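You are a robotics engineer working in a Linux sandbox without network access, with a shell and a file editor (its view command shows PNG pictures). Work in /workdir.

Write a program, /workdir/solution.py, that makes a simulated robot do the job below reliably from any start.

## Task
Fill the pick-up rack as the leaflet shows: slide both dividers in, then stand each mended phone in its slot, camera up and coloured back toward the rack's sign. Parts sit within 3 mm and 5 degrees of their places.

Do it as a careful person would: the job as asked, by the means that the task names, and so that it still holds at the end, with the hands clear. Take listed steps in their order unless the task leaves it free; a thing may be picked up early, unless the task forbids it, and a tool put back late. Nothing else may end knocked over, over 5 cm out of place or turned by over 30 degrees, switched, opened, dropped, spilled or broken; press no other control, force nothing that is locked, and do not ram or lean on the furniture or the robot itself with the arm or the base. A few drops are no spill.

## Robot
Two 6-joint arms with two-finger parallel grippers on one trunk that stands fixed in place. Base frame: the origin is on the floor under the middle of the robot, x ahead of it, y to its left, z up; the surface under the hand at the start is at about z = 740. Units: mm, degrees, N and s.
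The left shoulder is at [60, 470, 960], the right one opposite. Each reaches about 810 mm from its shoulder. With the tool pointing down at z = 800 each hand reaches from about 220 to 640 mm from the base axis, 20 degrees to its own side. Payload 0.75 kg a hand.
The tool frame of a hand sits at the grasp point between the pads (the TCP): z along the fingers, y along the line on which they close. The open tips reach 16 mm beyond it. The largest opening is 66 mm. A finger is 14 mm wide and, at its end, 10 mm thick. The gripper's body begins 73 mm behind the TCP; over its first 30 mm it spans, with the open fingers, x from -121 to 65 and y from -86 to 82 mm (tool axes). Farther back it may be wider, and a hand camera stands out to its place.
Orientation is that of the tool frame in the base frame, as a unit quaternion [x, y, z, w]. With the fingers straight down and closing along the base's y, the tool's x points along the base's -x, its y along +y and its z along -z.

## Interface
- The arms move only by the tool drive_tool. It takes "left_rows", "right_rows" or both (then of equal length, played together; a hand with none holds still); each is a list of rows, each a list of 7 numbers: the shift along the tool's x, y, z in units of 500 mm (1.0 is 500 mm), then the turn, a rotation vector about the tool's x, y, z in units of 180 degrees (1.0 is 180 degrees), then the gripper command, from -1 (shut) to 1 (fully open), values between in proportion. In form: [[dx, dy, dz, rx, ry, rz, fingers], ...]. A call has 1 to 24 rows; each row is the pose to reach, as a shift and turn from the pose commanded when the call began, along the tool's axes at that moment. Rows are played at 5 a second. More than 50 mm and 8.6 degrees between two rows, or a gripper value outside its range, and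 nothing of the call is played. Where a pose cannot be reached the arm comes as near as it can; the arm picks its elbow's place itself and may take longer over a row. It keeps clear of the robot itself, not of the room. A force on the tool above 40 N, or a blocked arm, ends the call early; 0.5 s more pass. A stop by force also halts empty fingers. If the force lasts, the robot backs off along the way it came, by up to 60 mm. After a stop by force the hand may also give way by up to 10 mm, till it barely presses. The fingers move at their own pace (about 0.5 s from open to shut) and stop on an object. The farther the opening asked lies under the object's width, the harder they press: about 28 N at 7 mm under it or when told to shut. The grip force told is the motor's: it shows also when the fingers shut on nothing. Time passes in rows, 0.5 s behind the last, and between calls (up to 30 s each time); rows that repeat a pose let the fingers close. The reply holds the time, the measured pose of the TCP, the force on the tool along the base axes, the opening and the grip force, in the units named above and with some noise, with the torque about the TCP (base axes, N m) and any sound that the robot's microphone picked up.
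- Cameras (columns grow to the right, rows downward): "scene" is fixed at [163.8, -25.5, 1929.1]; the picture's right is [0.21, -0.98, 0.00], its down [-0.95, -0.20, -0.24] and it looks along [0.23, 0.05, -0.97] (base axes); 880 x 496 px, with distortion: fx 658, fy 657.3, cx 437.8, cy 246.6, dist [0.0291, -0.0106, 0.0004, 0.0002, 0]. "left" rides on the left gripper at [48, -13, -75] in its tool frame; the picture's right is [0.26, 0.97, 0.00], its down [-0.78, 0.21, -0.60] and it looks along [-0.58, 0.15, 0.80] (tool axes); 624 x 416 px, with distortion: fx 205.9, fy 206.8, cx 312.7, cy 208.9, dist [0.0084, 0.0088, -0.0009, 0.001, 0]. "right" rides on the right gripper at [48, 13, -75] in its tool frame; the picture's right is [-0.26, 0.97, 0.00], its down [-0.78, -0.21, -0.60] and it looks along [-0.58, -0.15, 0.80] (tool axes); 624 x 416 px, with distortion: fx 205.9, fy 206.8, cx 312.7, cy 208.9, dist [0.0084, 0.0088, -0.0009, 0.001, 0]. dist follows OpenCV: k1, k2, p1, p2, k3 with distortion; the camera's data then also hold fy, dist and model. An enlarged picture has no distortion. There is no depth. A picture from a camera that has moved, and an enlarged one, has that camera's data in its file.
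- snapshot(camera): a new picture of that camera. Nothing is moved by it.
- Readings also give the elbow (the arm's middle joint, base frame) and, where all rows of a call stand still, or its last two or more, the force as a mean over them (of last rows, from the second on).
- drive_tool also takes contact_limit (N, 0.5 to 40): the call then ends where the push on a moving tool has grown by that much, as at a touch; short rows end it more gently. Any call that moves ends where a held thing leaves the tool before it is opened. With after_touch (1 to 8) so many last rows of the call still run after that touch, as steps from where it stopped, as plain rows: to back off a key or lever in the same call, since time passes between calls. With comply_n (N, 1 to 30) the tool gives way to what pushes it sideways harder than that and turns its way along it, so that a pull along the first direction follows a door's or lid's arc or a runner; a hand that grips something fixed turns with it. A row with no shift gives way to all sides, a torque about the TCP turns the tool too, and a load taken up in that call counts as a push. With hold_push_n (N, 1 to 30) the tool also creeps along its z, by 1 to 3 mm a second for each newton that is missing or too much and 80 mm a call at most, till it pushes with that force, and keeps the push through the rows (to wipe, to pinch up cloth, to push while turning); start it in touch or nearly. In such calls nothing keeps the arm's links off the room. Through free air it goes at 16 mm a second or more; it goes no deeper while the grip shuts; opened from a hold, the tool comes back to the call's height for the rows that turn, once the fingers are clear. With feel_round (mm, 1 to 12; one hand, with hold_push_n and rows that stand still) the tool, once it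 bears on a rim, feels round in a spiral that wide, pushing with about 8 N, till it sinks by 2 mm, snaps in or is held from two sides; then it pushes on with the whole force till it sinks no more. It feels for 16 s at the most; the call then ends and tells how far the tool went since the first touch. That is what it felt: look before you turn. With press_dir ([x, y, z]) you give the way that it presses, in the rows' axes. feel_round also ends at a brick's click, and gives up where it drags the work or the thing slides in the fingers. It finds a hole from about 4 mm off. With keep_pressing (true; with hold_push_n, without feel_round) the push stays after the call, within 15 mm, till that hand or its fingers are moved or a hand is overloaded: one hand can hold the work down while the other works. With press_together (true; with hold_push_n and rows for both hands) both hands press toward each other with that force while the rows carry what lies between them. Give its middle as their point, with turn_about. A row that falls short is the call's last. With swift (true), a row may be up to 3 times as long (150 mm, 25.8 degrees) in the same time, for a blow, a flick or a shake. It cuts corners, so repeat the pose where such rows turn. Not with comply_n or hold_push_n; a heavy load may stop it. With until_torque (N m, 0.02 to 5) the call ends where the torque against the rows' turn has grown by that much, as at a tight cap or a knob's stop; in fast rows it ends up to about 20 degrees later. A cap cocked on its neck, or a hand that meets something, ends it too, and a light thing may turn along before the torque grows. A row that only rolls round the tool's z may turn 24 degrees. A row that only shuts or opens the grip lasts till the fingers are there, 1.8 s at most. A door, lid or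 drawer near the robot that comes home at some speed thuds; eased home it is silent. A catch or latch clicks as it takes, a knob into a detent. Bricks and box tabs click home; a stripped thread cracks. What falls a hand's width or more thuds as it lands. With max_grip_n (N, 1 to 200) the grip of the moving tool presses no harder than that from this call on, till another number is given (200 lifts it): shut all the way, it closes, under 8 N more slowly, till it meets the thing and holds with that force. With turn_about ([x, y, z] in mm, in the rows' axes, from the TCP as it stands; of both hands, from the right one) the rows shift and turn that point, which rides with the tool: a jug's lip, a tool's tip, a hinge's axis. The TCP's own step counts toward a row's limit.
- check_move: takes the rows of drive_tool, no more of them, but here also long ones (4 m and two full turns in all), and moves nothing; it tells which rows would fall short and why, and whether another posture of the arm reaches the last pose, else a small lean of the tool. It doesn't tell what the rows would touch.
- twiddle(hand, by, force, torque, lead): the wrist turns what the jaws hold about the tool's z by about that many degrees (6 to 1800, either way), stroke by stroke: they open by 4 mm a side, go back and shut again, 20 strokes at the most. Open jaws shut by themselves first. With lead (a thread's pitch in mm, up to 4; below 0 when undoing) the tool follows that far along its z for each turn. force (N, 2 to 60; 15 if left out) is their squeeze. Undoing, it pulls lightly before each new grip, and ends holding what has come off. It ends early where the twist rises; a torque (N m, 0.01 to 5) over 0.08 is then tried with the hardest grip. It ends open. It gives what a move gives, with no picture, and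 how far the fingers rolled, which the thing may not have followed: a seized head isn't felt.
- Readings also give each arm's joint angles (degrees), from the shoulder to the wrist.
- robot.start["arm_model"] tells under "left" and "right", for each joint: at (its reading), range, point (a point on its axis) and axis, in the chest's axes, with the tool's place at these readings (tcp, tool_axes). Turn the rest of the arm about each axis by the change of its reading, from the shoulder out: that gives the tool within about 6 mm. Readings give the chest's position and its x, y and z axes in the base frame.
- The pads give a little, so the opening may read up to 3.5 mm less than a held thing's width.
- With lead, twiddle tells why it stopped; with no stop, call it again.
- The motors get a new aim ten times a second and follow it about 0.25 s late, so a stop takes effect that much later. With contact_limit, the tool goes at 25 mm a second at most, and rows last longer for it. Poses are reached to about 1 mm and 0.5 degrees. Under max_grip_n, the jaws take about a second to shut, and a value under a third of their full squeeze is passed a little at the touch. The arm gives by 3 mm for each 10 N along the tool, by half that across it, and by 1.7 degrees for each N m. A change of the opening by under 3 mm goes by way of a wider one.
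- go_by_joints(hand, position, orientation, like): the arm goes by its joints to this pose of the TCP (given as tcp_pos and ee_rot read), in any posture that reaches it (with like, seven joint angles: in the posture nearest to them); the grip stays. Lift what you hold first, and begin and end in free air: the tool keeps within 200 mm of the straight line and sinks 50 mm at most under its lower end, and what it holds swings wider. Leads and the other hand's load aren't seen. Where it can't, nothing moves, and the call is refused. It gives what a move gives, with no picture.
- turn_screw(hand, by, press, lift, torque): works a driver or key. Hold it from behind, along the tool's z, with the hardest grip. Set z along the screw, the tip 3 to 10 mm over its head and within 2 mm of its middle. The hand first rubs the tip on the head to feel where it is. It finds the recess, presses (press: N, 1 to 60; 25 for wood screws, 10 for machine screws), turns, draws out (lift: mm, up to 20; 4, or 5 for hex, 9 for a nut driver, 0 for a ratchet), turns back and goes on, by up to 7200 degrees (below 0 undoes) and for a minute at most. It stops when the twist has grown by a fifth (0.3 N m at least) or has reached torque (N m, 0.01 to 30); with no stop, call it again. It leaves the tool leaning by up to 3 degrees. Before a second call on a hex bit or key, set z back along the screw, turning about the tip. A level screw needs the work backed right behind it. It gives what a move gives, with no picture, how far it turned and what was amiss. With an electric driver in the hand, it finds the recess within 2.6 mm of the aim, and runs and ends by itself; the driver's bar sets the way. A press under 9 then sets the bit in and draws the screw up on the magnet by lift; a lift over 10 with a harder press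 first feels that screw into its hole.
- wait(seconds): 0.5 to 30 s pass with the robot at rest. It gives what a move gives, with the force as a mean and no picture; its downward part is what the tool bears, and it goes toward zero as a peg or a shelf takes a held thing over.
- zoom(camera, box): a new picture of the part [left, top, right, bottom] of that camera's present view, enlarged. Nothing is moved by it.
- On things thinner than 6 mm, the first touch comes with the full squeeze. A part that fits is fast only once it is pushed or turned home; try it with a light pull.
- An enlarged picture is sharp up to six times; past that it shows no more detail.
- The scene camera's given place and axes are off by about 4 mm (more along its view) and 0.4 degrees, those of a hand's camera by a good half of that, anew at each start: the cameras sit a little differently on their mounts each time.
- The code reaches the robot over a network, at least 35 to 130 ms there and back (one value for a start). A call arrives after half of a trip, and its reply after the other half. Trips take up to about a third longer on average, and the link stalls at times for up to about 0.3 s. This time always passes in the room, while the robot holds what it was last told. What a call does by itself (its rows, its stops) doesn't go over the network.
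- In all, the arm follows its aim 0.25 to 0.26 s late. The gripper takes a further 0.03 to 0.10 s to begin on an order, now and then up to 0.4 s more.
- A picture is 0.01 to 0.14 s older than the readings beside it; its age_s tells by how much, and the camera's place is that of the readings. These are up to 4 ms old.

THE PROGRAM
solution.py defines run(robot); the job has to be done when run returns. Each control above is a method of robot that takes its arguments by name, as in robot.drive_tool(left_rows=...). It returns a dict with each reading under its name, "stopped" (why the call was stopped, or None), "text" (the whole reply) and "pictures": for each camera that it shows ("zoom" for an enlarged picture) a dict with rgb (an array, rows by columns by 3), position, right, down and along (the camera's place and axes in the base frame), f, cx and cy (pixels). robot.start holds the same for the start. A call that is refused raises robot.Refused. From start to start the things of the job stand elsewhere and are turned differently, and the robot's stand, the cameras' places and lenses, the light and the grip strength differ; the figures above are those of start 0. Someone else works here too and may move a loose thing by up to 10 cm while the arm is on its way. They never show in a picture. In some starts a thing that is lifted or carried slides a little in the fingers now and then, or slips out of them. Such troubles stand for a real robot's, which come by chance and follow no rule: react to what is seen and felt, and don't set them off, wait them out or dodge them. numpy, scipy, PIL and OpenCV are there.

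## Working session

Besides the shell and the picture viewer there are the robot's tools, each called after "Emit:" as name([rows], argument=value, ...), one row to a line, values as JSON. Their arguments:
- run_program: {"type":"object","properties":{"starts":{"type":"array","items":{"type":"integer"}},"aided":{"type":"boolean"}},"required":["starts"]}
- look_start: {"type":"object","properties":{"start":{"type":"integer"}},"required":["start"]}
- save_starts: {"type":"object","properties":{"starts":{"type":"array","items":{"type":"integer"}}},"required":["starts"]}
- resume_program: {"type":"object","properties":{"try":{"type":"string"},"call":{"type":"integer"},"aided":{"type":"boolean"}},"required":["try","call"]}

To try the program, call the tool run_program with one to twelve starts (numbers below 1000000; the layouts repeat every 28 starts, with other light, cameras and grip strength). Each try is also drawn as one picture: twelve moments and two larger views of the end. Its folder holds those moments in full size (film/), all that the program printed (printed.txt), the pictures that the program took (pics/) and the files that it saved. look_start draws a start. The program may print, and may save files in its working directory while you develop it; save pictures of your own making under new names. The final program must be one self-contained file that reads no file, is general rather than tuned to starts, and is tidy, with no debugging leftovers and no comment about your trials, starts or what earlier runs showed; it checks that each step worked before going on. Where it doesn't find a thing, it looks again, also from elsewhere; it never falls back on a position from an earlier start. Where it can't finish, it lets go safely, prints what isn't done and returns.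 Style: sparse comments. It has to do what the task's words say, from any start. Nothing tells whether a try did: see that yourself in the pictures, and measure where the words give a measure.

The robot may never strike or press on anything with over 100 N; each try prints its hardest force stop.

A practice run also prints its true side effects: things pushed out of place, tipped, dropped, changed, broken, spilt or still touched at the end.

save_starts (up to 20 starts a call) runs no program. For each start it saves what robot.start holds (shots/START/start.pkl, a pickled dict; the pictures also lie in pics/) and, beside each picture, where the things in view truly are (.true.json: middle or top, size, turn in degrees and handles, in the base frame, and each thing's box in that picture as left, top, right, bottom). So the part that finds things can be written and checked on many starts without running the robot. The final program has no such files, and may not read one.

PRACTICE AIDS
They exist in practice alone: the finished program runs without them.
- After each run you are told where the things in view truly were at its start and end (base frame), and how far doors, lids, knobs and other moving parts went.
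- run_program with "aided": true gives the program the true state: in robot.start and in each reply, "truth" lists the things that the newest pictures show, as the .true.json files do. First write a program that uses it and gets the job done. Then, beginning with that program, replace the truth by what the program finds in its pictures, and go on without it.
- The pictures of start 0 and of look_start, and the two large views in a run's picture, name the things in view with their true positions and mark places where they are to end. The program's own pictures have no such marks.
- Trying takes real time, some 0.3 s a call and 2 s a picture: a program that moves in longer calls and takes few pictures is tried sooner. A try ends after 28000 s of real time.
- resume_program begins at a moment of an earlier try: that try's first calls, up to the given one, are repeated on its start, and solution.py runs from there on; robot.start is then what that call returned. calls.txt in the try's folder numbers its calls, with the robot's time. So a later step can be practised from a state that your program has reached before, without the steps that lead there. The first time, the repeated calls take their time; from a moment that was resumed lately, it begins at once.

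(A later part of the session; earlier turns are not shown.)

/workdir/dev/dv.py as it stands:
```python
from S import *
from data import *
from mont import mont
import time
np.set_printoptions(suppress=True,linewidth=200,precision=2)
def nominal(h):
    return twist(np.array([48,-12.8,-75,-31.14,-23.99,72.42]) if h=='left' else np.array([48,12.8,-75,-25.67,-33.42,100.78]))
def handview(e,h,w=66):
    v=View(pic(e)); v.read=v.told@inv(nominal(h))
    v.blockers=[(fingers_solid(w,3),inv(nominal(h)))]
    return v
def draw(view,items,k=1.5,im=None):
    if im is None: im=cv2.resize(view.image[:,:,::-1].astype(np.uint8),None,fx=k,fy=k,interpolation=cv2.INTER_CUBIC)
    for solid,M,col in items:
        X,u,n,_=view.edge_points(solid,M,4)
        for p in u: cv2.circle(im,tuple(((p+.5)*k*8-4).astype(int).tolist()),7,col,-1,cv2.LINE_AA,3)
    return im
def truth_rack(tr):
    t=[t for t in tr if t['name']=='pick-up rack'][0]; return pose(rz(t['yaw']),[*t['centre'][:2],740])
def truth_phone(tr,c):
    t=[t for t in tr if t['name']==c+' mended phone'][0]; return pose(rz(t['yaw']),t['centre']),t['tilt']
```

```bash
cd /workdir/dev; cat p6_control.py p5_scene.py
```

```text
# ---------------------------------------------------------------- moving and looking


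class Trouble(Exception):
    """A step did not work."""


class Arm:
    """Joint angles q are as read; poses are true ones, as far as the calibration knows."""

    def __init__(self, side, start):
        self.side, self.errors = side, np.zeros(9)
        self.take(start)
        self.mount = self.lens = inv(forward(side, self.q)) @ View(start["pictures"][side]).told
        self.aim, self.opening = self.q.copy(), OPEN
        self.load = self.grasp = self.seized = None
        self.drags, self.askew = [6.0], 0
        self.lag = np.c_[[0, 1.55, 0.3, 0, 0, 0], [0.19, 1.15, 0.46, 0.2, 0.24, 0.22], [0, 1.1, 0, 0.35, 0.27, 0]]
        self.doubt = np.array([np.diag([0.1, 0.02, 0.05])] * 6)

    def take(self, reply):
        self.told_angles = list(reply[self.side + "_joint angles"])
        self.q = np.delete(self.told_angles, 2) * MIRROR[self.side]
        self.width, self.upward_force = reply[self.side + "_gripper_width"], reply[self.side + "_wrist_force"][2]

    def stretched(self):
        """With the elbow nearly straight, the joints' friction alone can read as a force that stops a move."""
        return self.q[2] < 56

    def holds(self, grasp):
        return abs(self.width - grasp.width + 0.8) < min(4.5, 0.45 * grasp.width)

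    def tool(self, q=None, errors=None):
        errors = self.errors if errors is None else errors
        T = forward(self.side, (self.q if q is None else q) + errors[..., :6])
        T[..., :3, 3] += errors[..., 6:]
        return T

    def joints(self, T):
        return inverse(self.side, shift(*-self.errors[6:]) @ T) - self.errors[:6]

    def load_pose(self):
        return self.tool() @ inv(self.grasp.G)

    def bones(self, q):
        elbow, wrist, T = links(self.side, q + self.errors[:6])
        chain = np.stack([(SHOULDER[self.side] + elbow) / 2, elbow, wrist, T[..., :3, 3] - 140 * T[..., :3, 2]], -2)
        return chain + self.errors[6:]

    def aims(self, path):
        """Commands that lead each joint by what its friction and sag will hold it back."""
        at, aim, way, out = self.q.copy(), self.aim.copy(), np.zeros(6), []
        for q in path:
            moves = abs(q - at) > 0.09
            way = np.where(moves, np.sign(q - at), way)
            aim = np.where(moves, q - (self.lag * lag_terms(q, way)).sum(1), aim)
            at = np.where(moves, q, at)
            out.append(aim)
        return np.array(out), way

    def at_ease(self, share):
        """A command that holds the arm where it is, without pushing against friction or what it touches."""
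        neutral = self.q - (self.lag * lag_terms(self.q, np.zeros(6))).sum(1)
        return neutral + np.clip(self.aim - neutral, -share * self.lag[:, 1], share * self.lag[:, 1])

    def learn_lag(self, before, way):
        for j, terms in enumerate(lag_terms(self.q, way)):
            self.doubt[j] += np.diag([0.001, 0.0002, 0.0001]) * (1 + min(abs(self.q - before).max(), 30) / 3)
            surprise = np.clip(self.q[j] - self.aim[j] - terms @ self.lag[j], -1.2, 1.2)
            if way[j] and (abs(self.q[j] - before[j]) > 0.15 or surprise * way[j] < 0):
                gain = self.doubt[j] @ terms / (terms @ self.doubt[j] @ terms + 0.06)
                self.lag[j] += gain * surprise
                self.lag[j, 1] = np.clip(self.lag[j, 1], 0, 2.5)
                self.doubt[j] -= np.outer(gain, terms @ self.doubt[j])


def lag_terms(q, way):
    """For each joint an offset, friction against its way, and sag under the weight that it bears."""
    angles = np.radians([q[1] + BEND, q[1] + q[2], q[3], q[4]])
    (upper, fore, roll, bend), cosines = np.sin(angles), np.cos(angles)
    weight = np.array([0, upper + 0.85 * fore - 1.4, 0, -fore * roll * bend,
                       fore * cosines[2] * cosines[3] + cosines[1] * bend, 0])
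    return np.c_[np.ones(6), -way * (1 + weight * [0, 0.5, 0, 0, 0, 0]), weight]


def row_lengths(side, path):
    """How many rows at full speed each leg of a path of joint angles takes."""
    T = forward(side, path)
    cosine = (np.einsum("nij,nij->n", T[1:, :3, :3], T[:-1, :3, :3]) - 1) / 2
    return np.max([np.linalg.norm(np.diff(T[:, :3, 3], axis=0), axis=1) / 47,
                   np.degrees(np.arccos(cosine.clip(-1, 1))) / 8.2, abs(np.diff(path, axis=0)).max(1) / 12], 0)


def split_legs(path, extra):
    return np.vstack([path[:1]] + [np.linspace(a, b, int(n) + 2)[1:] for a, b, n in zip(path, path[1:], extra)])


def subdivide(path, step):
    return split_legs(path, abs(np.diff(path, axis=0)).max(1) / step)


class Calibration:
    """Joint zeros, base shifts and the scene camera's mount, fitted to each arm's sightings of one thing."""

    PARTS = {"left": np.arange(9), "right": np.arange(9, 18), "scene": np.arange(18, 24)}
    PRIOR = np.array(([1, 0.5, 0.5, 3, 2, 3, 3, 3, 3] * 2) + [4, 4, 6, 0.4, 0.4, 0.4]) ** -2.0

    def __init__(self, arms):
        self.arms, self.values, self.marks = arms, np.zeros(24), {}
        self.covariance = np.diag(1 / self.PRIOR)

    def camera(self, view, values=None):
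        values = self.values[None, self.PARTS[view.camera]] if values is None else values
        if view.camera == "scene":
            return view.told @ np.array([twist(v) for v in values])
        return self.arms[view.camera].tool(view.q, values) @ self.arms[view.camera].lens

    def slopes(self, view, before, after):
        """The twist of before @ camera @ after, and how it changes with the camera's values."""
        part = self.PARTS[view.camera]
        trials = self.values[part] + np.vstack([0 * part, 0.01 * np.eye(len(part))])
        r = untwist(before @ self.camera(view, trials) @ after)
        return r[0], (r[1:] - r[0]).T / 0.01

    def doubt(self, view):
        """Root of the spread of a camera's pose, in its own frame."""
        J, part = self.slopes(view, inv(view.T), np.eye(4))[1], self.PARTS[view.camera]
        rest = [0.1, 0.01] if view.camera == "scene" else [1.0, 0.4]
        return np.linalg.cholesky(J @ self.covariance[np.ix_(part, part)] @ J.T + np.diag(np.repeat(rest, 3) ** 2))

    def begin(self, arm, thing, view, fit):
        self.values[self.PARTS[arm.side]] = 0
        self.marks[arm.side] = SimpleNamespace(pose=view.T @ fit.M, level=thing.solid is RACK, sightings=[])
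        self.add(arm, view, fit)

    def add(self, arm, view, fit):
        mark, far = self.marks[arm.side], view.camera == "scene"
        own = [0.2] * 3 + [0.05] * 3 if mark.level else [0.3] * 3 + ([4, 4, 0.3] if far else [0.7, 1.2, 0.2])
        ray = pose(rot(np.degrees(np.cross([0, 0, 1], unit(fit.M[:3, 3])))))
        seen = [0.5, 0.5, 6 if mark.level else 15, 0.03, 0.03, 0.03] if far else [0.8] * 3 + [0.2] * 3
        root = spread((inv(fit.M) @ ray, seen), (np.eye(4), own))
        mark.sightings.append((view, fit.M, inv(root @ root.T + 4 * inv(fit.information + 1e-3 * np.eye(6)))))
        self.solve()
        view.T = self.camera(view)[0]

    def solve(self):
        marks = list(self.marks.values())
        for tolerance in 1e4, 300, 40, 20, 20:
            H = np.diag(np.r_[self.PRIOR, np.zeros(6 * len(marks))])
            pull = np.r_[-self.PRIOR * self.values, np.zeros(6 * len(marks))]
            for k, mark in enumerate(marks):
                own = np.arange(24 + 6 * k, 30 + 6 * k)
                if mark.level:
                    H[own[2:5], own[2:5]] += 30
                    pull[own[2:5]] += 30 * untwist(inv(mark.pose) @ levelled(mark.pose))[2:5]
                for view, M, weight in mark.sightings:
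                    r, J = self.slopes(view, inv(mark.pose), M)
                    J, index = np.c_[J, -np.eye(6)], np.r_[self.PARTS[view.camera], own]
                    weight = weight / (1 + r @ weight @ r / tolerance)
                    H[np.ix_(index, index)] += J.T @ weight @ J
                    pull[index] -= J.T @ weight @ r
            step = np.linalg.solve(H, pull)
            self.values += step[:24]
            for mark, d in zip(marks, step[24:].reshape(-1, 6)):
                mark.pose = mark.pose @ twist(d)
        self.covariance = inv(H)[:24, :24]
        for side, arm in self.arms.items():
            arm.errors = self.values[self.PARTS[side]]


class Rig:
    """The robot's arms and cameras."""

    def __init__(self, robot):
        self.robot = robot
        self.arms = {side: Arm(side, robot.start) for side in SIDES}
        self.left, self.right = self.arms.values()
        self.calibration = Calibration(self.arms)
        self.cameras = {name: View(picture) for name, picture in robot.start["pictures"].items()}
        self.gain = np.float32(1)

    def send(self, arm, aims):
        """Plays commands as rows; True if they were stopped."""
        path = np.vstack([arm.aim, aims])
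        aims = split_legs(path, row_lengths(arm.side, path) / 1.03)[1:]
        return any(self.play(arm, chunk) for chunk in np.array_split(aims, (len(aims) - 1) // 22 + 1))

    def play(self, arm, aims):
        base = inv(forward(arm.side, arm.aim))
        fingers = float(np.clip(2 * arm.opening / OPEN - 1, -1, 1))
        rows = [[*(untwist(base @ T) / ([500] * 3 + [180] * 3)).tolist(), fingers] for T in forward(arm.side, aims)]
        try:
            reply = self.robot.drive_tool(**{arm.side + "_rows": rows})
        except self.robot.Refused as refusal:
            raise Trouble(f"a move was refused: {refusal}")
        for each in self.arms.values():
            each.take(reply)
        arm.aim = aims[-1].copy()
        if reply["stopped"]:
            self.anchor(arm)
        if arm.load and not arm.holds(arm.grasp):
            thing, arm.load = arm.load, None
            raise Trouble(f"the {thing.name} has left the {arm.side} hand")
        return reply["stopped"]

    def anchor(self, arm):
        """Rows count from the commanded pose, which is unknown at first and after a stop. This sets it anew."""
        arm.aim = arm.at_ease(0)
        T = forward(arm.side, arm.aim)
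        try:
            arm.take(self.robot.go_by_joints(hand=arm.side, position=T[:3, 3].tolist(), like=arm.told_angles,
                                             orientation=Rotation.from_matrix(T[:3, :3]).as_quat().tolist()))
        except self.robot.Refused:
            arm.aim = arm.q.copy()

    def drive(self, arm, path, speed=1.0, free=True):
        """Follows joint angles, easing in and out; True if it was stopped."""
        before = arm.q.copy()
        fine = subdivide(np.vstack([arm.q, path]), 0.4)
        aims, way = arm.aims(fine[1:])
        done = np.cumsum(row_lengths(arm.side, fine))
        asked = np.cumsum(row_lengths(arm.side, np.vstack([arm.aim, aims])))
        picks, i = [], -1
        while i < len(aims) - 1:
            at, led = (done[i], asked[i]) if picks else (0, 0)
            step = min(speed, 0.35 + 0.8 * at, 0.12 + 0.55 * (done[-1] - at))
            i = max(i + 1, min(np.searchsorted(done, at + step), np.searchsorted(asked, led + 1)) - 1)
            picks.append(i)
        stopped = self.send(arm, aims[picks])
        if free and not stopped:
            arm.learn_lag(before, way)
        return stopped

    def line(self, arm, T, speed=0.5, free=True):
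        """A straight move; free says that nothing is touched on the way."""
        for attempt in range(5):
            start = arm.tool()
            count = int(max(np.divide(apart(start, T), (5, 2)))) + 1
            path = arm.joints(np.array([between(start, T, (k + 1) / count) for k in range(count)]))
            if (path < LOWEST - [5, 5, 10, 5, 9, 5]).any() or (path > HIGHEST + [5, 4, 8, 5, 4, 5]).any() or \
                    abs(np.diff(path, axis=0, prepend=arm.q[None])).max() > 40:
                raise Trouble(f"the {arm.side} arm cannot get there in a straight line")
            if not self.drive(arm, path, speed, free):
                break
            if attempt == 4 or not arm.stretched():
                raise Trouble(f"the {arm.side} hand has met something")
        if free and start[2, 3] - T[2, 3] > 8:
            arm.drags = arm.drags[-5:] + [arm.upward_force]

    def settle(self, arm, T, miss, run_up=None, speed=0.4, free=True, tries=6):
        """Goes to a pose till miss() is under 1. Friction is most alike if it comes from run_up each time."""
        for attempt in range(tries):
            if miss() < 1 + 0.12 * attempt:
                return True
            if run_up is not None and attempt in (2, 4):
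                self.line(arm, run_up, speed, free)
            self.line(arm, T, speed, free)
        return miss() < 2

    def grip(self, arm, opening, ease=False):
        if opening != arm.opening:
            arm.opening = opening
            for _ in range(3):
                if not self.send(arm, np.array([arm.at_ease(0.3) if ease else arm.aim] * 2)):
                    break

    def zoom(self, camera, points, margin=12):
        """An enlarged picture of these points."""
        full, arm = self.cameras[camera], self.arms.get(camera)
        if arm:
            full.T = arm.tool() @ arm.mount
        u = np.clip(full.project(points), 0, full.size)
        middle = (u.max(0) + u.min(0)) / 2
        half = np.maximum((u.max(0) - u.min(0)) / 2 + margin, full.size / 12)
        corners = np.r_[np.maximum(middle - half, 0), np.minimum(middle + half, full.size)]
        try:
            picture = self.robot.zoom(camera=camera, box=[int(c) for c in corners])["pictures"]["zoom"]
        except self.robot.Refused as refusal:
            raise Trouble(f"a picture was refused: {refusal}")
        view = View(picture, np.float32(1) if arm else self.gain)
        view.camera = camera
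        if arm:
            view.q = arm.q
            view.blockers = [(fingers_solid(arm.width, 0.6), inv(arm.lens))]
        view.T = self.calibration.camera(view)[0]
        return view


# ---------------------------------------------------------------- searching the table

AREA = box(200, 830, -640, 640, TABLE, TABLE)
CELL, LEVEL = 2.5, TABLE + 15


class TopView:
    """A picture laid flat on the table; rows run along x and columns along y."""

    def __init__(self, view):
        self.view, self.corner = view, AREA[0, :2]
        cells = np.indices(((AREA[-1] - AREA[0])[:2] / CELL).astype(int)).transpose(1, 2, 0)
        self.points = np.dstack([self.corner + cells * CELL, np.full(cells.shape[:2], LEVEL)])
        P = apply(inv(view.T), self.points)
        u = view.pixels(P)
        self.seen = view.inside(u, 0) & (P[..., 2] > 0) & ~view.hidden(P)
        self.image = view.sample(u, cv2.GaussianBlur(view.image, (0, 0), 0.6))
        self.tones = tone(self.image)

    def white_balance(self):
        """The gains that give the table its usual colour."""
        green = self.seen & (self.tones[..., 0] < -0.08) & (abs(self.tones[..., 1]) < 0.35)
        return (COLOURS["table"] / np.median(self.image[green], 0)).astype(np.float32)

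    def likeness(self, *names):
        far = np.min([unlike(self.tones, tone(COLOURS[name]), 1.2 if name == "white" else 0.45) for name in names], 0)
        return np.where(self.seen, 1 / (1 + (far / 0.9) ** 2), 0)

    def cells(self, points):
        eye = self.view.T[:3, 3]
        flat = eye + (points - eye) * ((LEVEL - eye[2]) / (points[..., 2:] - eye[2]))
        return (flat[..., :2] - self.corner) / CELL

    def shape(self, points, size=None, origin=(0, 0)):
        hull = cv2.convexHull(np.rint((self.cells(points) - origin)[:, ::-1] * 16).astype(np.int32))
        mask = np.zeros(size or self.seen.shape, np.uint8)
        return cv2.fillConvexPoly(mask, hull, 255, cv2.LINE_AA, 4).astype(np.float32) / 255

    def match(self, likeness, points, stances, count, near=None):
        """Poses at which the outline of these points is filled with a colour that its surroundings lack."""
        middle = np.array([480.0, -150.0]) if near is None else near
        centre, low = (middle - self.corner) / CELL, np.zeros(2, int)
        reach = int(abs(self.cells(apply(shift(*middle) @ np.array(stances), points)) - centre).max()) + 5
        if near is not None:
            low = np.maximum(centre - reach - 10, 0).astype(int)
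            likeness = likeness[low[0]:low[0] + 2 * reach + 20, low[1]:low[1] + 2 * reach + 20]
        size = [next_fast_len(n + reach, True) for n in likeness.shape]
        spectrum = rfft2(np.float32(likeness), size)
        scores = []
        for stance in stances:
            inner = self.shape(apply(shift(*middle) @ stance, points), (2 * reach + 1,) * 2, centre - reach)
            ring = cv2.dilate(inner, cv2.getStructuringElement(cv2.MORPH_ELLIPSE, (7, 7))) - inner
            kernel = rfft2((inner / inner.sum() - ring / ring.sum())[::-1, ::-1], size)
            scores.append(irfft2(spectrum * kernel, size)[reach:, reach:][:likeness.shape[0], :likeness.shape[1]])
        best, which = np.max(scores, 0), np.argmax(scores, 0)
        if near is not None:
            best[np.hypot(*(np.indices(best.shape).T + low - centre).T) > 8] = -1
        found = []
        for _ in range(count):
            at = np.unravel_index(best.argmax(), best.shape)
            found.append((best[at], shift(*(self.corner + (low + at) * CELL)) @ stances[which[at]]))
            outline = self.shape(apply(found[-1][1], points), best.shape, low)
            best[cv2.dilate(outline, np.ones((13, 13))) > 0] = -1
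        return found


def stances(height, step, span=360, R=np.eye(3)):
    return [pose(rz(yaw) @ R, (0, 0, height)) for yaw in np.arange(0, span, step)]


def face_of(view, M):
    """The face that a phone shows, at two pixels to the mm, with its y down the rows."""
    y, x = np.mgrid[-60:60.1:0.5, -27:27.1:0.5]
    P = apply(M, np.dstack([x, y, np.full(x.shape, 3.9 * np.sign(aspect(M)))]))
    u = view.pixels(P)
    return view.sample(u), view.inside(u, 0) & ~view.hidden(P)


def camera_end(view, M):
    """Above zero where the lenses and the flash lie at the +y end."""
    face, seen = face_of(view, M)
    seen &= aspect(M) > 0.3
    grey = cv2.GaussianBlur(np.log(face.mean(2) + 25), (0, 0), 1.0)
    marks = np.clip(abs(grey - cv2.GaussianBlur(grey, (0, 0), 5)) - 0.02, 0, 0.25) * seen
    return np.log((marks[-90:-8, 8:66].mean() + 0.001) / (marks[8:90, -66:-8].mean() + 0.001))


def plainness(view, M):
    """Near 1 on the smooth middle of a phone, near 0 on print."""
    face, seen = (part[80:160, 14:-14] for part in face_of(view, M))
    grey, seen = np.log(face.mean(2) + 25), minimum_filter(seen, 41)
    marks = abs(cv2.GaussianBlur(grey, (0, 0), 2) - cv2.GaussianBlur(grey, (0, 0), 8))
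    return 1 / (1 + (marks[seen].mean() / 0.02) ** 2) if seen.any() else 0.6
```

```bash
cd /workdir/dev; cat p4_vision.py
```

```text
# ---------------------------------------------------------------- fitting solids to pictures

DRAWS, SCATTER = np.random.default_rng(0).normal(size=(2500, 6)), np.random.default_rng(0).random((1500, 2))


def tone(rgb):
    """Two colour differences and the brightness, all logarithmic."""
    r, g, b = np.moveaxis(np.log(np.asarray(rgb, np.float32) + 12), -1, 0)
    return np.stack([(r - g) * 0.707, (r + g - 2 * b) * 0.408, (r + g + b) / 3], -1)


def unlike(tones, reference, shade=0.45):
    """How far tones lie from a reference tone. On strong colours hue counts most and shade least."""
    strength = np.hypot(*reference[:2])
    light = (tones[..., 2] - reference[2]) / (0.35 + 0.9 * strength)
    light = np.maximum(light, -shade * light)
    if strength < 0.13:
        return np.sqrt((((tones - reference)[..., :2] / 0.1) ** 2).sum(-1) + light ** 2)
    a, b = reference[:2] / strength
    along = np.maximum(tones[..., 0] * a + tones[..., 1] * b, 0)
    hue = (tones[..., 1] * a - tones[..., 0] * b) / (0.045 + 0.16 * along)
    return np.sqrt(hue ** 2 + (np.log((along + 0.06) / (strength + 0.06)) / 0.5) ** 2 + light ** 2)


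class View:
    """A picture without distortion. Poses called M are in the camera's frame."""

    def __init__(self, picture, gain=np.float32(1)):
        self.f, self.c = picture["f"], np.array([picture["cx"], picture["cy"]])
        U, _, V = np.linalg.svd(np.c_[picture["right"], picture["down"], picture["along"]])
        self.told = self.T = pose(U @ V, picture["position"])
        self.image = np.minimum(picture["rgb"].astype(np.float32) * gain, 255 * gain.min())
        self.size = np.array(self.image.shape[1::-1])
        self.blockers, self.camera, self.q = [], None, None

    def project(self, points):
        return self.pixels(apply(inv(self.T), points))

    def pixels(self, P):
        return self.c + self.f * P[..., :2] / np.maximum(P[..., 2:], 1e-3)

    def rays(self, u):
        return np.concatenate([(u - self.c) / self.f, np.ones(u.shape[:-1] + (1,))], -1)

    def inside(self, u, margin):
        return ((u >= margin) & (u <= self.size - 1 - margin)).all(-1)

    def sample(self, u, image=None):
        u = u.astype(np.float32)
        return cv2.remap(self.image if image is None else image, u[..., 0], u[..., 1], cv2.INTER_LINEAR,
                         borderMode=cv2.BORDER_REPLICATE)

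    def hidden(self, P):
        out = np.zeros(P.shape[:-1], bool)
        for solid, M in self.blockers:
            out |= hit(solid, M, P)[0] < 1
        return out

    def edge_points(self, solid, M, spacing):
        """Visible points on edges: on the solid, in the picture, their normals there, and which are outline."""
        E = solid.edges
        facing = ((E[:, 2:4] * (inv(M)[:3, 3] - E[:, :1])).sum(-1) > 0) & ~mirrors(solid, M, E[:, 2:4])
        rim = facing.sum(1) == 1
        shown = rim | (facing.all(1) & ((E[:, 2] * E[:, 3]).sum(1) < 0.8))
        inner = np.where(rim[:, None], -np.where(facing[:, :1], E[:, 3], E[:, 2]), unit(E[:, 4] - E[:, 0]))[shown]
        E, rim = E[shown], rim[shown]
        length = np.linalg.norm(self.pixels(apply(M, E[:, 0])) - self.pixels(apply(M, E[:, 1])), axis=1)
        ends = np.r_[0, np.cumsum(np.clip(length / spacing, 1e-3, 80))]
        at = np.arange(0.5, ends[-1])
        i = np.searchsorted(ends, at) - 1
        X = E[i, 0] + ((at - ends[i]) / np.diff(ends)[i])[:, None] * (E[i, 1] - E[i, 0])
        P = apply(M, X)
        u = self.pixels(P)
        keep = (P[:, 2] > 20) & self.inside(u, 4) & ~self.hidden(P)
        if len(solid.pieces) > 1:
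            keep &= hit(solid, M, P)[0] > 1 - 0.6 / np.linalg.norm(P, axis=1)
        along = unit(self.pixels(apply(M, X + 0.1 * unit(E[i, 1] - E[i, 0]))) - u)
        n = np.c_[-along[:, 1], along[:, 0]]
        inward = self.pixels(apply(M, X + 0.1 * inner[i])) - u
        n[(n * inward).sum(1) > 0] *= -1
        return X[keep], u[keep], n[keep], rim[i][keep]

    def profiles(self, u, n, offsets, blur):
        image = cv2.GaussianBlur(self.image, (0, 0), blur)
        line = u[:, None] + offsets[..., None] * n[:, None]
        side = np.c_[n[:, 1], -n[:, 0]][:, None]
        return sum(self.sample(line + k * side, image) for k in (-2, 0, 2)) / 3

    def slopes(self, M, X, n):
        """Pixels that edge points move along their normals, for each mm and degree of the solid."""
        P = apply(M, X)
        z = P[:, 2:]
        g = self.f * np.c_[n / z, -(n * P[:, :2]).sum(1, keepdims=True) / z ** 2] @ M[:3, :3]
        return np.c_[g, np.radians(np.cross(X, g))]

    def colour_of(self, solid, M):
        """Taken from the faces that are seen most squarely, since gloss pales the others."""
        corners = np.clip(self.pixels(apply(M, solid.points)), 0, self.size - 1)
        u = corners.min(0) + np.ptp(corners, axis=0) * SCATTER
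        depth, square, _ = facing(solid, M, self.rays(u))
        u, depth, square = u[square > 0], depth[square > 0], square[square > 0]
        shown = ~self.hidden(self.rays(u) * depth[:, None])
        if shown.sum() < 5:
            return np.zeros(3)
        return np.median(self.sample(u[None, shown & (square >= min(0.5, np.sort(square[shown])[-5] * 0.8))])[0], 0)


def mirrors(solid, M, normals):
    """A phone's screen seen nearly edge on shows only its surroundings."""
    return (normals[..., 2] < -0.99) & (solid is PHONE and aspect(M) > -0.3)


def aspect(M):
    """1 where a phone turns its back to the camera, -1 where it turns its screen."""
    return unit(inv(M)[:3, 3])[2]


def hit(solid, M, rays):
    back = inv(M)
    depth, face = solid.cast(back[:3, 3], rays.reshape(-1, 3) @ back[:3, :3].T)
    return depth.reshape(rays.shape[:-1]), face.reshape(rays.shape[:-1])


def facing(solid, M, rays):
    """Where rays meet a solid, the cosine of their slant (0 on a phone's screen, -1 for a miss) and the normals."""
    depth, face = hit(solid, M, rays)
    normal = solid.planes[face, :3] @ M[:3, :3].T
    square = -(normal * unit(rays)).sum(-1) * ((solid.planes[face, 2] > -0.99) | (solid is not PHONE))
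    return depth, np.where(face < 0, -1, square), normal


class Edges:
    """Points on a solid's edges, with a score for each offset at which the edge might truly lie."""

    def __init__(self, view, X, u, n, rim, scores, step):
        self.view, self.X, self.u, self.n, self.rim, self.scores = view, X, u, n, rim, scores
        self.step, self.reach = step * np.ones((len(X), 1)), scores.shape[1] // 2

    def search(self, M, root):
        """The best pose out of many drawn from the spread root."""
        J = self.view.slopes(M, self.X, self.n) @ root / self.step
        rows = np.arange(len(J))
        centre, spread = np.zeros(6), np.eye(6) * 1.2
        for _ in range(6):
            blur = np.clip(0.15 * np.sqrt(((J @ spread) ** 2).sum(1).mean()), 0.7, 3)
            scores = np.pad(gaussian_filter1d(self.scores.clip(0) ** 2, blur, axis=1) * blur, ((0, 0), (1, 1)))
            trial = centre + DRAWS @ spread.T
            at = np.clip(np.rint(trial @ J.T).astype(int) + self.reach + 1, 0, scores.shape[1] - 1)
            best = trial[np.argsort(0.001 * (trial ** 2).sum(1) - scores[rows, at].mean(1))[:40]]
            centre, spread = best[:10].mean(0), np.linalg.cholesky(np.cov(best.T) * 1.5 + 1e-4 * np.eye(6))
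        return M @ twist(root @ best[0])

    def settle(self, M, guess, root, wide):
        """Least squares on the pose and on how much blur swells the outline."""
        a, b, c = self.scores[:, :-2], self.scores[:, 1:-1], self.scores[:, 2:]
        weight = np.where((b > a) & (b >= c) & (b > 0.25), b, 0) ** 3
        place = np.arange(1 - self.reach, self.reach) + np.clip((a - c) / np.minimum(a - 2 * b + c, -1e-6), -1, 1) / 2
        prior, swell = block_diag(inv(root @ root.T), 2.0), 0.0
        for sigma in np.geomspace(wide, 0.8, 8):
            now = ((self.view.pixels(apply(M, self.X)) - self.u) * self.n).sum(1) + swell * self.rim
            error = place * self.step - now[:, None]
            w = weight * np.exp(-0.5 * (error / (sigma * self.step)) ** 2)
            total = w.sum(1)
            self.found = total / (total + 0.05)
            J = np.c_[self.view.slopes(M, self.X, self.n), self.rim]
            trust = self.found / (2 * self.step[:, 0]) ** 2
            H = J.T @ (J * trust[:, None])
            pull = J.T @ (trust * (w * error).sum(1) / (total + 1e-9)) - prior @ np.r_[untwist(inv(guess) @ M), swell]
            step = np.linalg.solve(H + prior, pull)
            M, swell = M @ twist(step[:6]), swell + step[6]
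        self.information = H[:6, :6] - np.outer(H[6, :6], H[6, :6]) / (H + prior)[6, 6]
        return M

    def result(self, M):
        weights = 1 / self.step[:, 0]
        return Fit(M, np.average(self.found, weights=weights), self.information, weights.sum())


def outline_edges(view, solid, M, colour, step, reach):
    X, u, n, rim = view.edge_points(solid, M, 6)
    if rim.sum() < 12:
        return None
    beside = view.rays(u[:, None] + np.array([-2.5, 2.5])[:, None] * step * n[:, None])
    _, square, normal = facing(solid, M, beside)
    keep = rim | (square >= 0).all(1) if len(solid.pieces) == 1 else rim & (square[:, 1] < 0)
    if keep.sum() < 12:
        return None
    X, u, n, rim, square = X[keep], u[keep], n[keep], rim[keep], np.where(rim, square[:, 0], square.min(1))[keep]
    more_lit = np.diff(normal[keep] @ view.T[2, :3])
    steps = np.maximum(step, 0.4 * view.f / apply(M, X)[:, 2:])
    real = view.profiles(u, n, np.arange(-reach - 3, reach + 4) * steps, 0.6 * step)
    far = unlike(tone(real), tone(colour))
    within, beyond = (far[:, :-6] + far[:, 1:-5]) / 2, (far[:, 5:-1] + far[:, 6:]) / 2
    against_light = np.clip(-2 * more_lit * np.sign((real[:, 4:-2] - real[:, 2:-4]).sum(2)), 0, 1)
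    fitting = np.where(rim[:, None],
                       0.7 + 0.7 * (beyond - within) / (beyond + within + 0.3) - 0.15 * np.clip(within - 1.5, 0, 3),
                       0.9 - 0.25 * np.clip(np.maximum(within, beyond) - 1.5, 0, 3))
    if solid is PHONE:
        fitting += (0.8 - fitting) * np.clip(2.25 - 5 * abs(square[:, None]), 0, 1)
    fitting -= 0.35 * against_light * ~rim[:, None]
    change = np.linalg.norm(real[:, 4:-2] - real[:, 2:-4], axis=2)
    level = real[:, 3:-3].mean(2).min(1, keepdims=True) * 0.05 + 4
    peak = change / maximum_filter1d(change + 1e-3, 5, axis=1)
    scores = peak * change / (change + level) * gaussian_filter1d(fitting.clip(0.2, 1), 1.0, axis=1)
    return Edges(view, X, u, n, rim, scores, steps)


def face_shades(solid):
    normal, offset = solid.planes[:, :3], -solid.planes[:, 3]
    outer = ((abs(normal[:, 0]) > 0.99) & (offset > 128)) | ((abs(normal[:, 1]) > 0.99) & (offset > 57))
    _, first, kind = np.unique(np.c_[np.round(normal * 2.4) + 0.0, outer], axis=0, return_index=True,
                               return_inverse=True)
    up = normal[first, 2]
    return kind.ravel(), np.where(up > 0.85, 1, np.where(up > 0.2, 0.88, np.where(outer[first], 0.66, 0.48)))


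RACK_KIND, RACK_SHADE = face_shades(RACK)


def rack_edges(view, M, step, reach, learn):
    """The rack's edges lie close together, so whole rendered profiles are matched."""
    X, u, n, _ = view.edge_points(RACK, M, 7)
    half, none = 4, len(RACK_SHADE)
    rays = view.rays(u[:, None] + np.arange(-3 * half - 1, 3 * half + 2)[:, None] / 3 * step * n[:, None])
    depth, face = hit(RACK, M, rays)
    keep = ~view.hidden(rays[:, ::13] * np.minimum(depth[:, ::13, None], 2000)).any(1)
    if keep.sum() < 20:
        return None
    X, u, n, face = X[keep], u[keep], n[keep], face[keep]
    kind = np.where(face < 0, none, RACK_KIND[face])
    real = view.profiles(u, n, np.arange(-half - reach, half + reach + 1) * step, 0.55 * step)
    middle, coarse = real[:, reach:reach + 2 * half + 1], kind[:, 1::3]
    colours = np.r_[RACK_SHADE, 0][:, None] ** [1, 1, 1.6] * np.percentile(middle[coarse < none], 80, axis=0)
    for k in range(none * learn):
        pure = (kind[:, :-2:3] == k) & (coarse == k) & (kind[:, 2::3] == k)
        if pure.sum() > 15:
            colours[k] = np.median(middle[pure], 0)
    light = (middle.sum(2) * (coarse < none)).sum(1) / (colours[coarse].sum((1, 2)) + 1)
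    model = colours[kind] * (light.clip(0.3, 1.3)[:, None, None] if learn else 1)
    behind = np.where(coarse[:, :1] == none, real[:, 0], real[:, -1])
    model = np.where((kind == none)[..., None], behind[:, None], model)
    model = np.diff(gaussian_filter1d(model, 2.4, axis=1, mode="nearest")[:, 1::3], axis=1)
    model *= np.hanning(2 * half + 4)[2:-2, None] ** 0.5
    windows = np.lib.stride_tricks.sliding_window_view(np.diff(real, axis=1), 2 * half, axis=1)
    size = np.sqrt((model ** 2).sum((1, 2)))[:, None]
    scores = np.einsum("nsck,nkc->ns", windows, model) / (size + 3)
    scores /= np.sqrt((windows ** 2).sum((2, 3)) + (0.6 * size) ** 2 + 16)
    keep = size[:, 0] > 7
    if keep.sum() < 20:
        return None
    return Edges(view, X[keep], u[keep], n[keep], np.zeros(keep.sum()), scores[keep], step)


Fit = namedtuple("Fit", "M quality information points", defaults=[0.0, np.zeros((6, 6)), 0])


def spread(*parts):
    """Root of the sum of spreads, each given as (frame within the solid's frame, six deviations or a root)."""
    total = np.zeros((6, 6))
    for T, deviations in parts:
        R = T[:3, :3]
        A = np.block([[R, np.radians(np.cross(T[:3, 3], R.T).T)], [np.zeros((3, 3)), R]])
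        A = A @ (np.diag(deviations) if np.ndim(deviations) == 1 else deviations)
        total += A @ A.T
    return np.linalg.cholesky(total)


def fit_outline(view, solid, guess, root, colour):
    X, _, n, _ = view.edge_points(solid, guess, 12)
    span = 2.8 * np.sqrt(((view.slopes(guess, X, n) @ root) ** 2).sum(1).max(initial=0))
    first = np.clip(span / 25, 1.5, 3)
    M = guess
    for step, reach in (first, int(np.clip(span / first, 6, 35))), (1.5, 7), (1, 5), (1, 3):
        edges = outline_edges(view, solid, M, colour, step, reach)
        if edges is None:
            return Fit(guess)
        if M is guess:
            M = edges.settle(edges.search(M, root), guess, root, 1.5)
        else:
            M = edges.settle(M, guess, root, reach / 2)
        colour = view.colour_of(solid, M) if solid is PHONE else colour
    return edges.result(M)


def turn_onto_rack(view, M, widest, rolls):
    """Turns the camera so that the rack's edges meet those in the picture best."""
    _, u, n, _ = view.edge_points(RACK, M, 9)
    if len(u) < 20:
        return M
    face = hit(RACK, M, view.rays(u[:, None] + np.array([-4, 4])[:, None] * n[:, None]))[1]
    contrast = np.diff(np.where(face < 0, 0.3, RACK_SHADE[RACK_KIND[face]]))[:, 0]
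    grey = np.log(cv2.GaussianBlur(view.image[..., 0], (0, 0), 2.5) + 20)
    slope = np.dstack([cv2.Sobel(grey, cv2.CV_32F, 1, 0), cv2.Sobel(grey, cv2.CV_32F, 0, 1)]) / 8
    slope /= np.linalg.norm(slope, axis=2, keepdims=True) + 0.015
    rays = view.rays(u)
    axis = unit(rays.mean(0))
    across = unit(np.cross([0, 1, 0], axis))
    axes = np.array([across, np.cross(axis, across)])
    steps = np.arange(-widest, widest, max(np.degrees(3 / view.f), widest / 30))
    grid = np.stack(np.meshgrid(steps, steps), -1).reshape(-1, 2)
    best = -np.inf, np.eye(3)
    for roll in np.arange(-int(rolls / 1.5), int(rolls / 1.5) + 1) * 1.5:
        P = rays @ rot(axis * roll).T
        moves = np.array([view.pixels(P @ rot(a).T) - view.pixels(P @ rot(-a).T) for a in axes]) / 2
        U = view.pixels(P).astype(np.float32) + np.tensordot(grid, moves, 1).astype(np.float32)
        score = (np.einsum("gnk,nk->gn", view.sample(U, slope), n.astype(np.float32)) * view.inside(U, 0)) @ contrast
        if score.max() > best[0]:
            best = score.max(), rot(grid[score.argmax()] @ axes) @ rot(axis * roll)
    return pose(best[1]) @ M


def onto_silhouette(view, M, guess, root):
    """Within the rack a fit can be off by the width of a chamfer; against the table it cannot."""
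    for step, reach in (1.5, 7), (1, 5):
        edges = outline_edges(view, RACK, M, COLOURS["rack"], step, reach)
        if edges is not None:
            start = edges.search(M, np.diag([0.5, 2, 0.5, 0.05, 0.05, 0.4])) if step > 1 else M
            M = edges.settle(start, guess, root, 2)
    return M


def fit_rack(view, guess, root):
    widest = min(np.degrees(2.5 * np.linalg.norm(root[:3]) / np.linalg.norm(guess[:3, 3])), 9)
    M = guess
    if widest > 2.5 or view.camera == "scene":
        M = turn_onto_rack(view, guess, widest, max(widest, 2 * np.linalg.norm(root[5])))
    for step, reach in (2.5, 6), (1.6, 5), (1, 5), (1, 3):
        if reach == 3:
            M = onto_silhouette(view, M, guess, root)
        edges = rack_edges(view, M, step, reach, step < 2)
        if edges is None:
            return Fit(guess)
        M = edges.settle(M, guess, root, reach * 0.6)
    return edges.result(M)
```

```bash
cd /workdir/dev; cat fake.py; cat t17.py; cat t113.py; cat t115.py; cat x7.py; ls ../shots/20 ../shots/20/pics ../runs/028_start20 | head -40
```

```text
"""Kinematic stand-in: perfect arms, perfect looks."""
from dv import *
import S, json, glob, pickle
def truth(s):
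    T={}
    for f in sorted(glob.glob(f'/workdir/shots/{s}/pics/*.true.json')):
        for t in json.load(open(f))['things']: T[t['name'],tuple(t.get('centre',()))]=t
    return list(T.values())
class Fake:
    class Refused(Exception): pass
    def __init__(s,n):
        s.start=pickle.load(open(f'/workdir/shots/{n}/start.pkl','rb')); s.state={k:v for k,v in s.start.items() if k!='pictures'}; s.state['stopped']=None; s.rows=0; s.calls=0
        s.T={h:pose(Rotation.from_quat(s.start[h+'_ee_rot']).as_matrix(),s.start[h+'_tcp_pos']) for h in SIDES}
    def drive_tool(s,**k):
        for h in SIDES:
            rows=k.get(h+'_rows')
            if rows:
                R=np.array(rows)[:,:6]*([500]*3+[180]*3); P=[np.eye(4)]+[twist(r) for r in R]
                assert len(rows)<=24
                for a,b in zip(P,P[1:]):
                    d=apart(a,b); assert d[0]<50 and d[1]<8.6,d
                s.T[h]=s.T[h]@P[-1]; s.rows+=len(rows); s.calls+=1
                s.state[h+'_tcp_pos']=s.T[h][:3,3]; s.state[h+'_ee_rot']=Rotation.from_matrix(s.T[h][:3,:3]).as_quat()
                s.state[h+'_joint angles']=np.insert(inverse(h,s.T[h])*MIRROR[h],2,0)
                s.state[h+'_gripper_width']=max((rows[-1][6]+1)*33,s.held.get(h,0) if rows[-1][6]<-0.9 else 0)
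        return s.state
    def go_by_joints(s,hand,position,orientation,like): s.T[hand]=pose(Rotation.from_quat(orientation).as_matrix(),position); return s.state
    held={}
def make(n,rng=None):
    r=Fake(n); j=Job(r); b=j.bench; tr=truth(n)
    for a in j.arms: a.lag[:]=0; j.rig.anchor(a); a.learn_lag=lambda *x:None
    b.rack.expect(truth_rack(tr))
    for t in b.phones:
        try: P,tilt=truth_phone(tr,t.colour)
        except IndexError: continue
        if tilt>1:
            e=[x for x in tr if x['name']==t.colour+' mended phone'][0]; dz=e['foot_top_z'][1]-e['foot_top_z'][0]-8
            P=P@pose(rx(tilt) if abs(dz-125*np.sin(np.radians(tilt)))<abs(dz-59*np.sin(np.radians(tilt))) else ry(tilt))
        t.expect(P)
    D=[pose(rz(t['yaw']),[*t['centre'][:2],744]) for t in tr if t['name']=='rack divider']
    for t,T,x in zip(b.dividers,D,(-GROOVE_X,GROOVE_X)): t.expect(T); t.place=shift(x,0,GROOVE_FLOOR)
    v=View(r.start['pictures']['scene']); v.image*=TopView(v).white_balance(); top=TopView(v)
    b.survey_table(top); b.survey_printer(top)
    b.overview=lambda *a:None; b.survey_ground=lambda t:None; j.look=lambda *a,**k:(None,SimpleNamespace(M=None)); S.camera_end=lambda *a:2; j.inspect_load=lambda *a,**k:None; j.go_beside=lambda t:None; b.note=lambda *a:None; j.view_divider=lambda t:None; j.review=lambda t:(j.go_in_front(0),setattr(t,"seat",t.place),setattr(t,"checked",True),t.expect(b.rack.pose@t.place))
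    co=j.close_on
    def close_on(arm,thing,grasp,look): r.held[arm.side]=grasp.width; co(arm,thing,grasp,look)
    j.close_on=close_on
    return j,r
from fake import *
import sys,builtins
S.print=lambda *a,**k:None
for n in map(int,sys.argv[1:]):
    j,r=make(n); t0=time.time(); out=[]
    for a in j.arms: j.park(a,860)
    ho=j.hand_over; cnt=[0]
    def h(*a): cnt[0]+=1; return ho(*a)
    j.hand_over=h
    goal=j.handier_pose()
    if goal is not None:
        out.append('slide %s'%untwist(pose(rz(heading(goal)-heading(j.rack.pose)),goal[:3,3]-j.rack.pose[:3,3]))[[0,1,5]].round()); j.recover=lambda:[j.park(a) for a in j.arms]; j.draw_rack_near()
    for t in sum(j.steps(),[]):
        if t.pose is None: out.append('?'); continue
        cnt[0]=0
        try: j.place(t); out.append(str(cnt[0])+'E'*(j.right.grasp.width>20))
        except Trouble as e:
            import traceback; fr=traceback.extract_tb(e.__traceback__)
            out.append('[%s: %s @%s]'%(t.name,e,'>'.join(f.name for f in fr[1:] if f.name not in('h',))))
            for a in j.arms: a.load=None; a.q=a.aim=a.joints(j.berths[a]); r.T[a.side]=j.berths[a]; r.state[a.side+'_joint angles']=np.insert(a.q*MIRROR[a.side],2,0); r.state[a.side+'_tcp_pos']=j.berths[a][:3,3]; r.state[a.side+'_ee_rot']=Rotation.from_matrix(j.berths[a][:3,:3]).as_quat()
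            t.expect(j.rack.pose@t.place); t.seat=t.place
    print(n,' '.join(out),'rows',r.rows,'calls',r.calls,'cpu',round(time.time()-t0),flush=True)
from fake import *
import os
have=sorted(map(int,os.listdir('/workdir/shots')))
for L in range(26):
    T={}
    for n in have:
        if n%28==L:
            for t in truth(n):
                if 'centre' in t: T.setdefault((t['name'],round(t['centre'][0]/20),round(t['centre'][1]/20)) if t['name']=='rack divider' else t['name'],t)
    r=T['pick-up rack']; c=np.array(r['centre'][:2]); s=T.get('divider stand')
    off=[(k[:3],*map(int,t['centre']),int(t['yaw']),int(min(np.hypot(t['centre'][0]-60,abs(t['centre'][1])-470),999))) for k,t in T.items() if isinstance(k,str) and 'mended' in k and (t['centre'][2]<753 or np.hypot(t['centre'][0]-60,abs(t['centre'][1])-470)>680)]
    j,_=make(L); f=[(int(p[:,0].min()),int(p[:,1].min()),int(p[:,1].max())) for p in j.bench.fixtures if len(p)==6]
    print(L,'rack',c,r['yaw'],int(np.linalg.norm(c-[60,-470])),'stand',s and (s['centre'][:2],s['yaw'],int(np.hypot(s['centre'][0]-60,s['centre'][1]+470))),'edge',j.bench.edge,'leaf',f,'\n     ',off)
from fake import *
import sys
def fill(j,n):
    for t in sum(j.steps(),[])[:n]:
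        if t.pose is not None: t.expect(j.rack.pose@t.place); t.seat=t.place
for n,c,P in (20,'purple',None),(24,'green',None),(24,'green',pose(rz(20),(640,-165,745))):
  for k in 0,8:
    j,r=make(n); thing=t=[p for p in j.bench.phones if p.colour==c][0]; T=t.pose if P is None else P
    fill(j,k); t.seat=None; t.expect(T); arm=j.right
    world, out = j.bench.world(but=[thing], floor=TABLE - 30), thing.pose[:3, 3] - SHOULDER[arm.side]
    bearing, start = np.degrees(np.arctan2(out[1], out[0])), thing.pose
    angles=np.arange(-90,91,15)
    P=np.array([pose(p=-40 * rz(bearing + a)[:, 0]) for a in angles])@start
    print(n,c,k,'bearing',round(bearing),'gap now',world.distance(apply(start,thing.hull_points)).min().round(),'after',world.distance(apply(P,thing.hull_points)).min(1).round())
    for y in -45,0,45:
        for yaw in -60,-30,0,30,60:
          for flip in 0,180:
            tilts=np.arange(10,61,10)
            T=np.array([pose(rz(bearing+yaw) @ ry(180 - tilt)@rz(flip), apply(start, [0, y, 0]) + [0, 0, 4]) for tilt in tilts])@ shift(-PAD_X - 4, 0, -TIP)
            q=arm.joints(np.array([T,shift(z=30)@T])); s=strain(q).max(0); g=arm_gap(world,arm,q,0).min(0)
            ok=[(int(a),int(b),int(c_)) for a,b,c_ in zip(tilts,s.clip(0,999),g) if b<999]
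            if ok: print('   y',y,'yaw',yaw,'flip',flip,ok)


def experiment(robot):
    j = Job(robot)
    j.prepare()
    for arm in j.right, j.left:
        j.persist(j.calibrate_on_best, arm)
    j.bench.survey()
    goal = j.handier_pose()
    if goal is not None:
        R0 = j.rack.pose
        print('goal', goal[:3, 3], heading(goal), 'from', R0[:3, 3], heading(R0))
        j.draw_rack_near(goal)
        print('now', j.rack.pose[:3, 3], heading(j.rack.pose))
    far = sorted([t for t in j.bench.phones if t.pose is not None], key=lambda t: -min(np.linalg.norm(t.pose[:3, 3] - s) for s in SHOULDER.values()))
    for t in far[:2] + [min(far, key=lambda t: t.pose[2, 3])]:
        for k in range(2):
            try:
                P = t.pose; j.drag(t); j.search(t); print(t.name, P[:3, 3], round(heading(P)), '->', t.pose[:3, 3], round(heading(t.pose)))
            except Trouble as e:
                print('trouble', e); j.recover()
../runs/028_start20:
calls.txt
dbg.txt
f001_c008.jpg
f002_c008.jpg
f003_c009.jpg
f004_c010.jpg
f005_c011.jpg
f006_c012.jpg
f007_c013.jpg
f008_c014.jpg
f009_c015.jpg
f010_c015.jpg
f011_c016.jpg
f012_c017.jpg
f013_c018.jpg
f014_c019.jpg
f015_c019.jpg
f016_c020.jpg
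f017_c020.jpg
f018_c021.jpg
f019_c021.jpg
f020_c022.jpg
f021_c022.jpg
f022_c022.jpg
f023_c023.jpg
f024_c025.jpg
f025_c026.jpg
f026_c026.jpg
f027_c028.jpg
f028_c029.jpg
f029_c032.jpg
f030_c033.jpg
f031_c035.jpg
f032_c037.jpg
f033_c037.jpg
f034_c039.jpg
f035_c042.jpg
f036_c042.jpg
f037_c044.jpg
```

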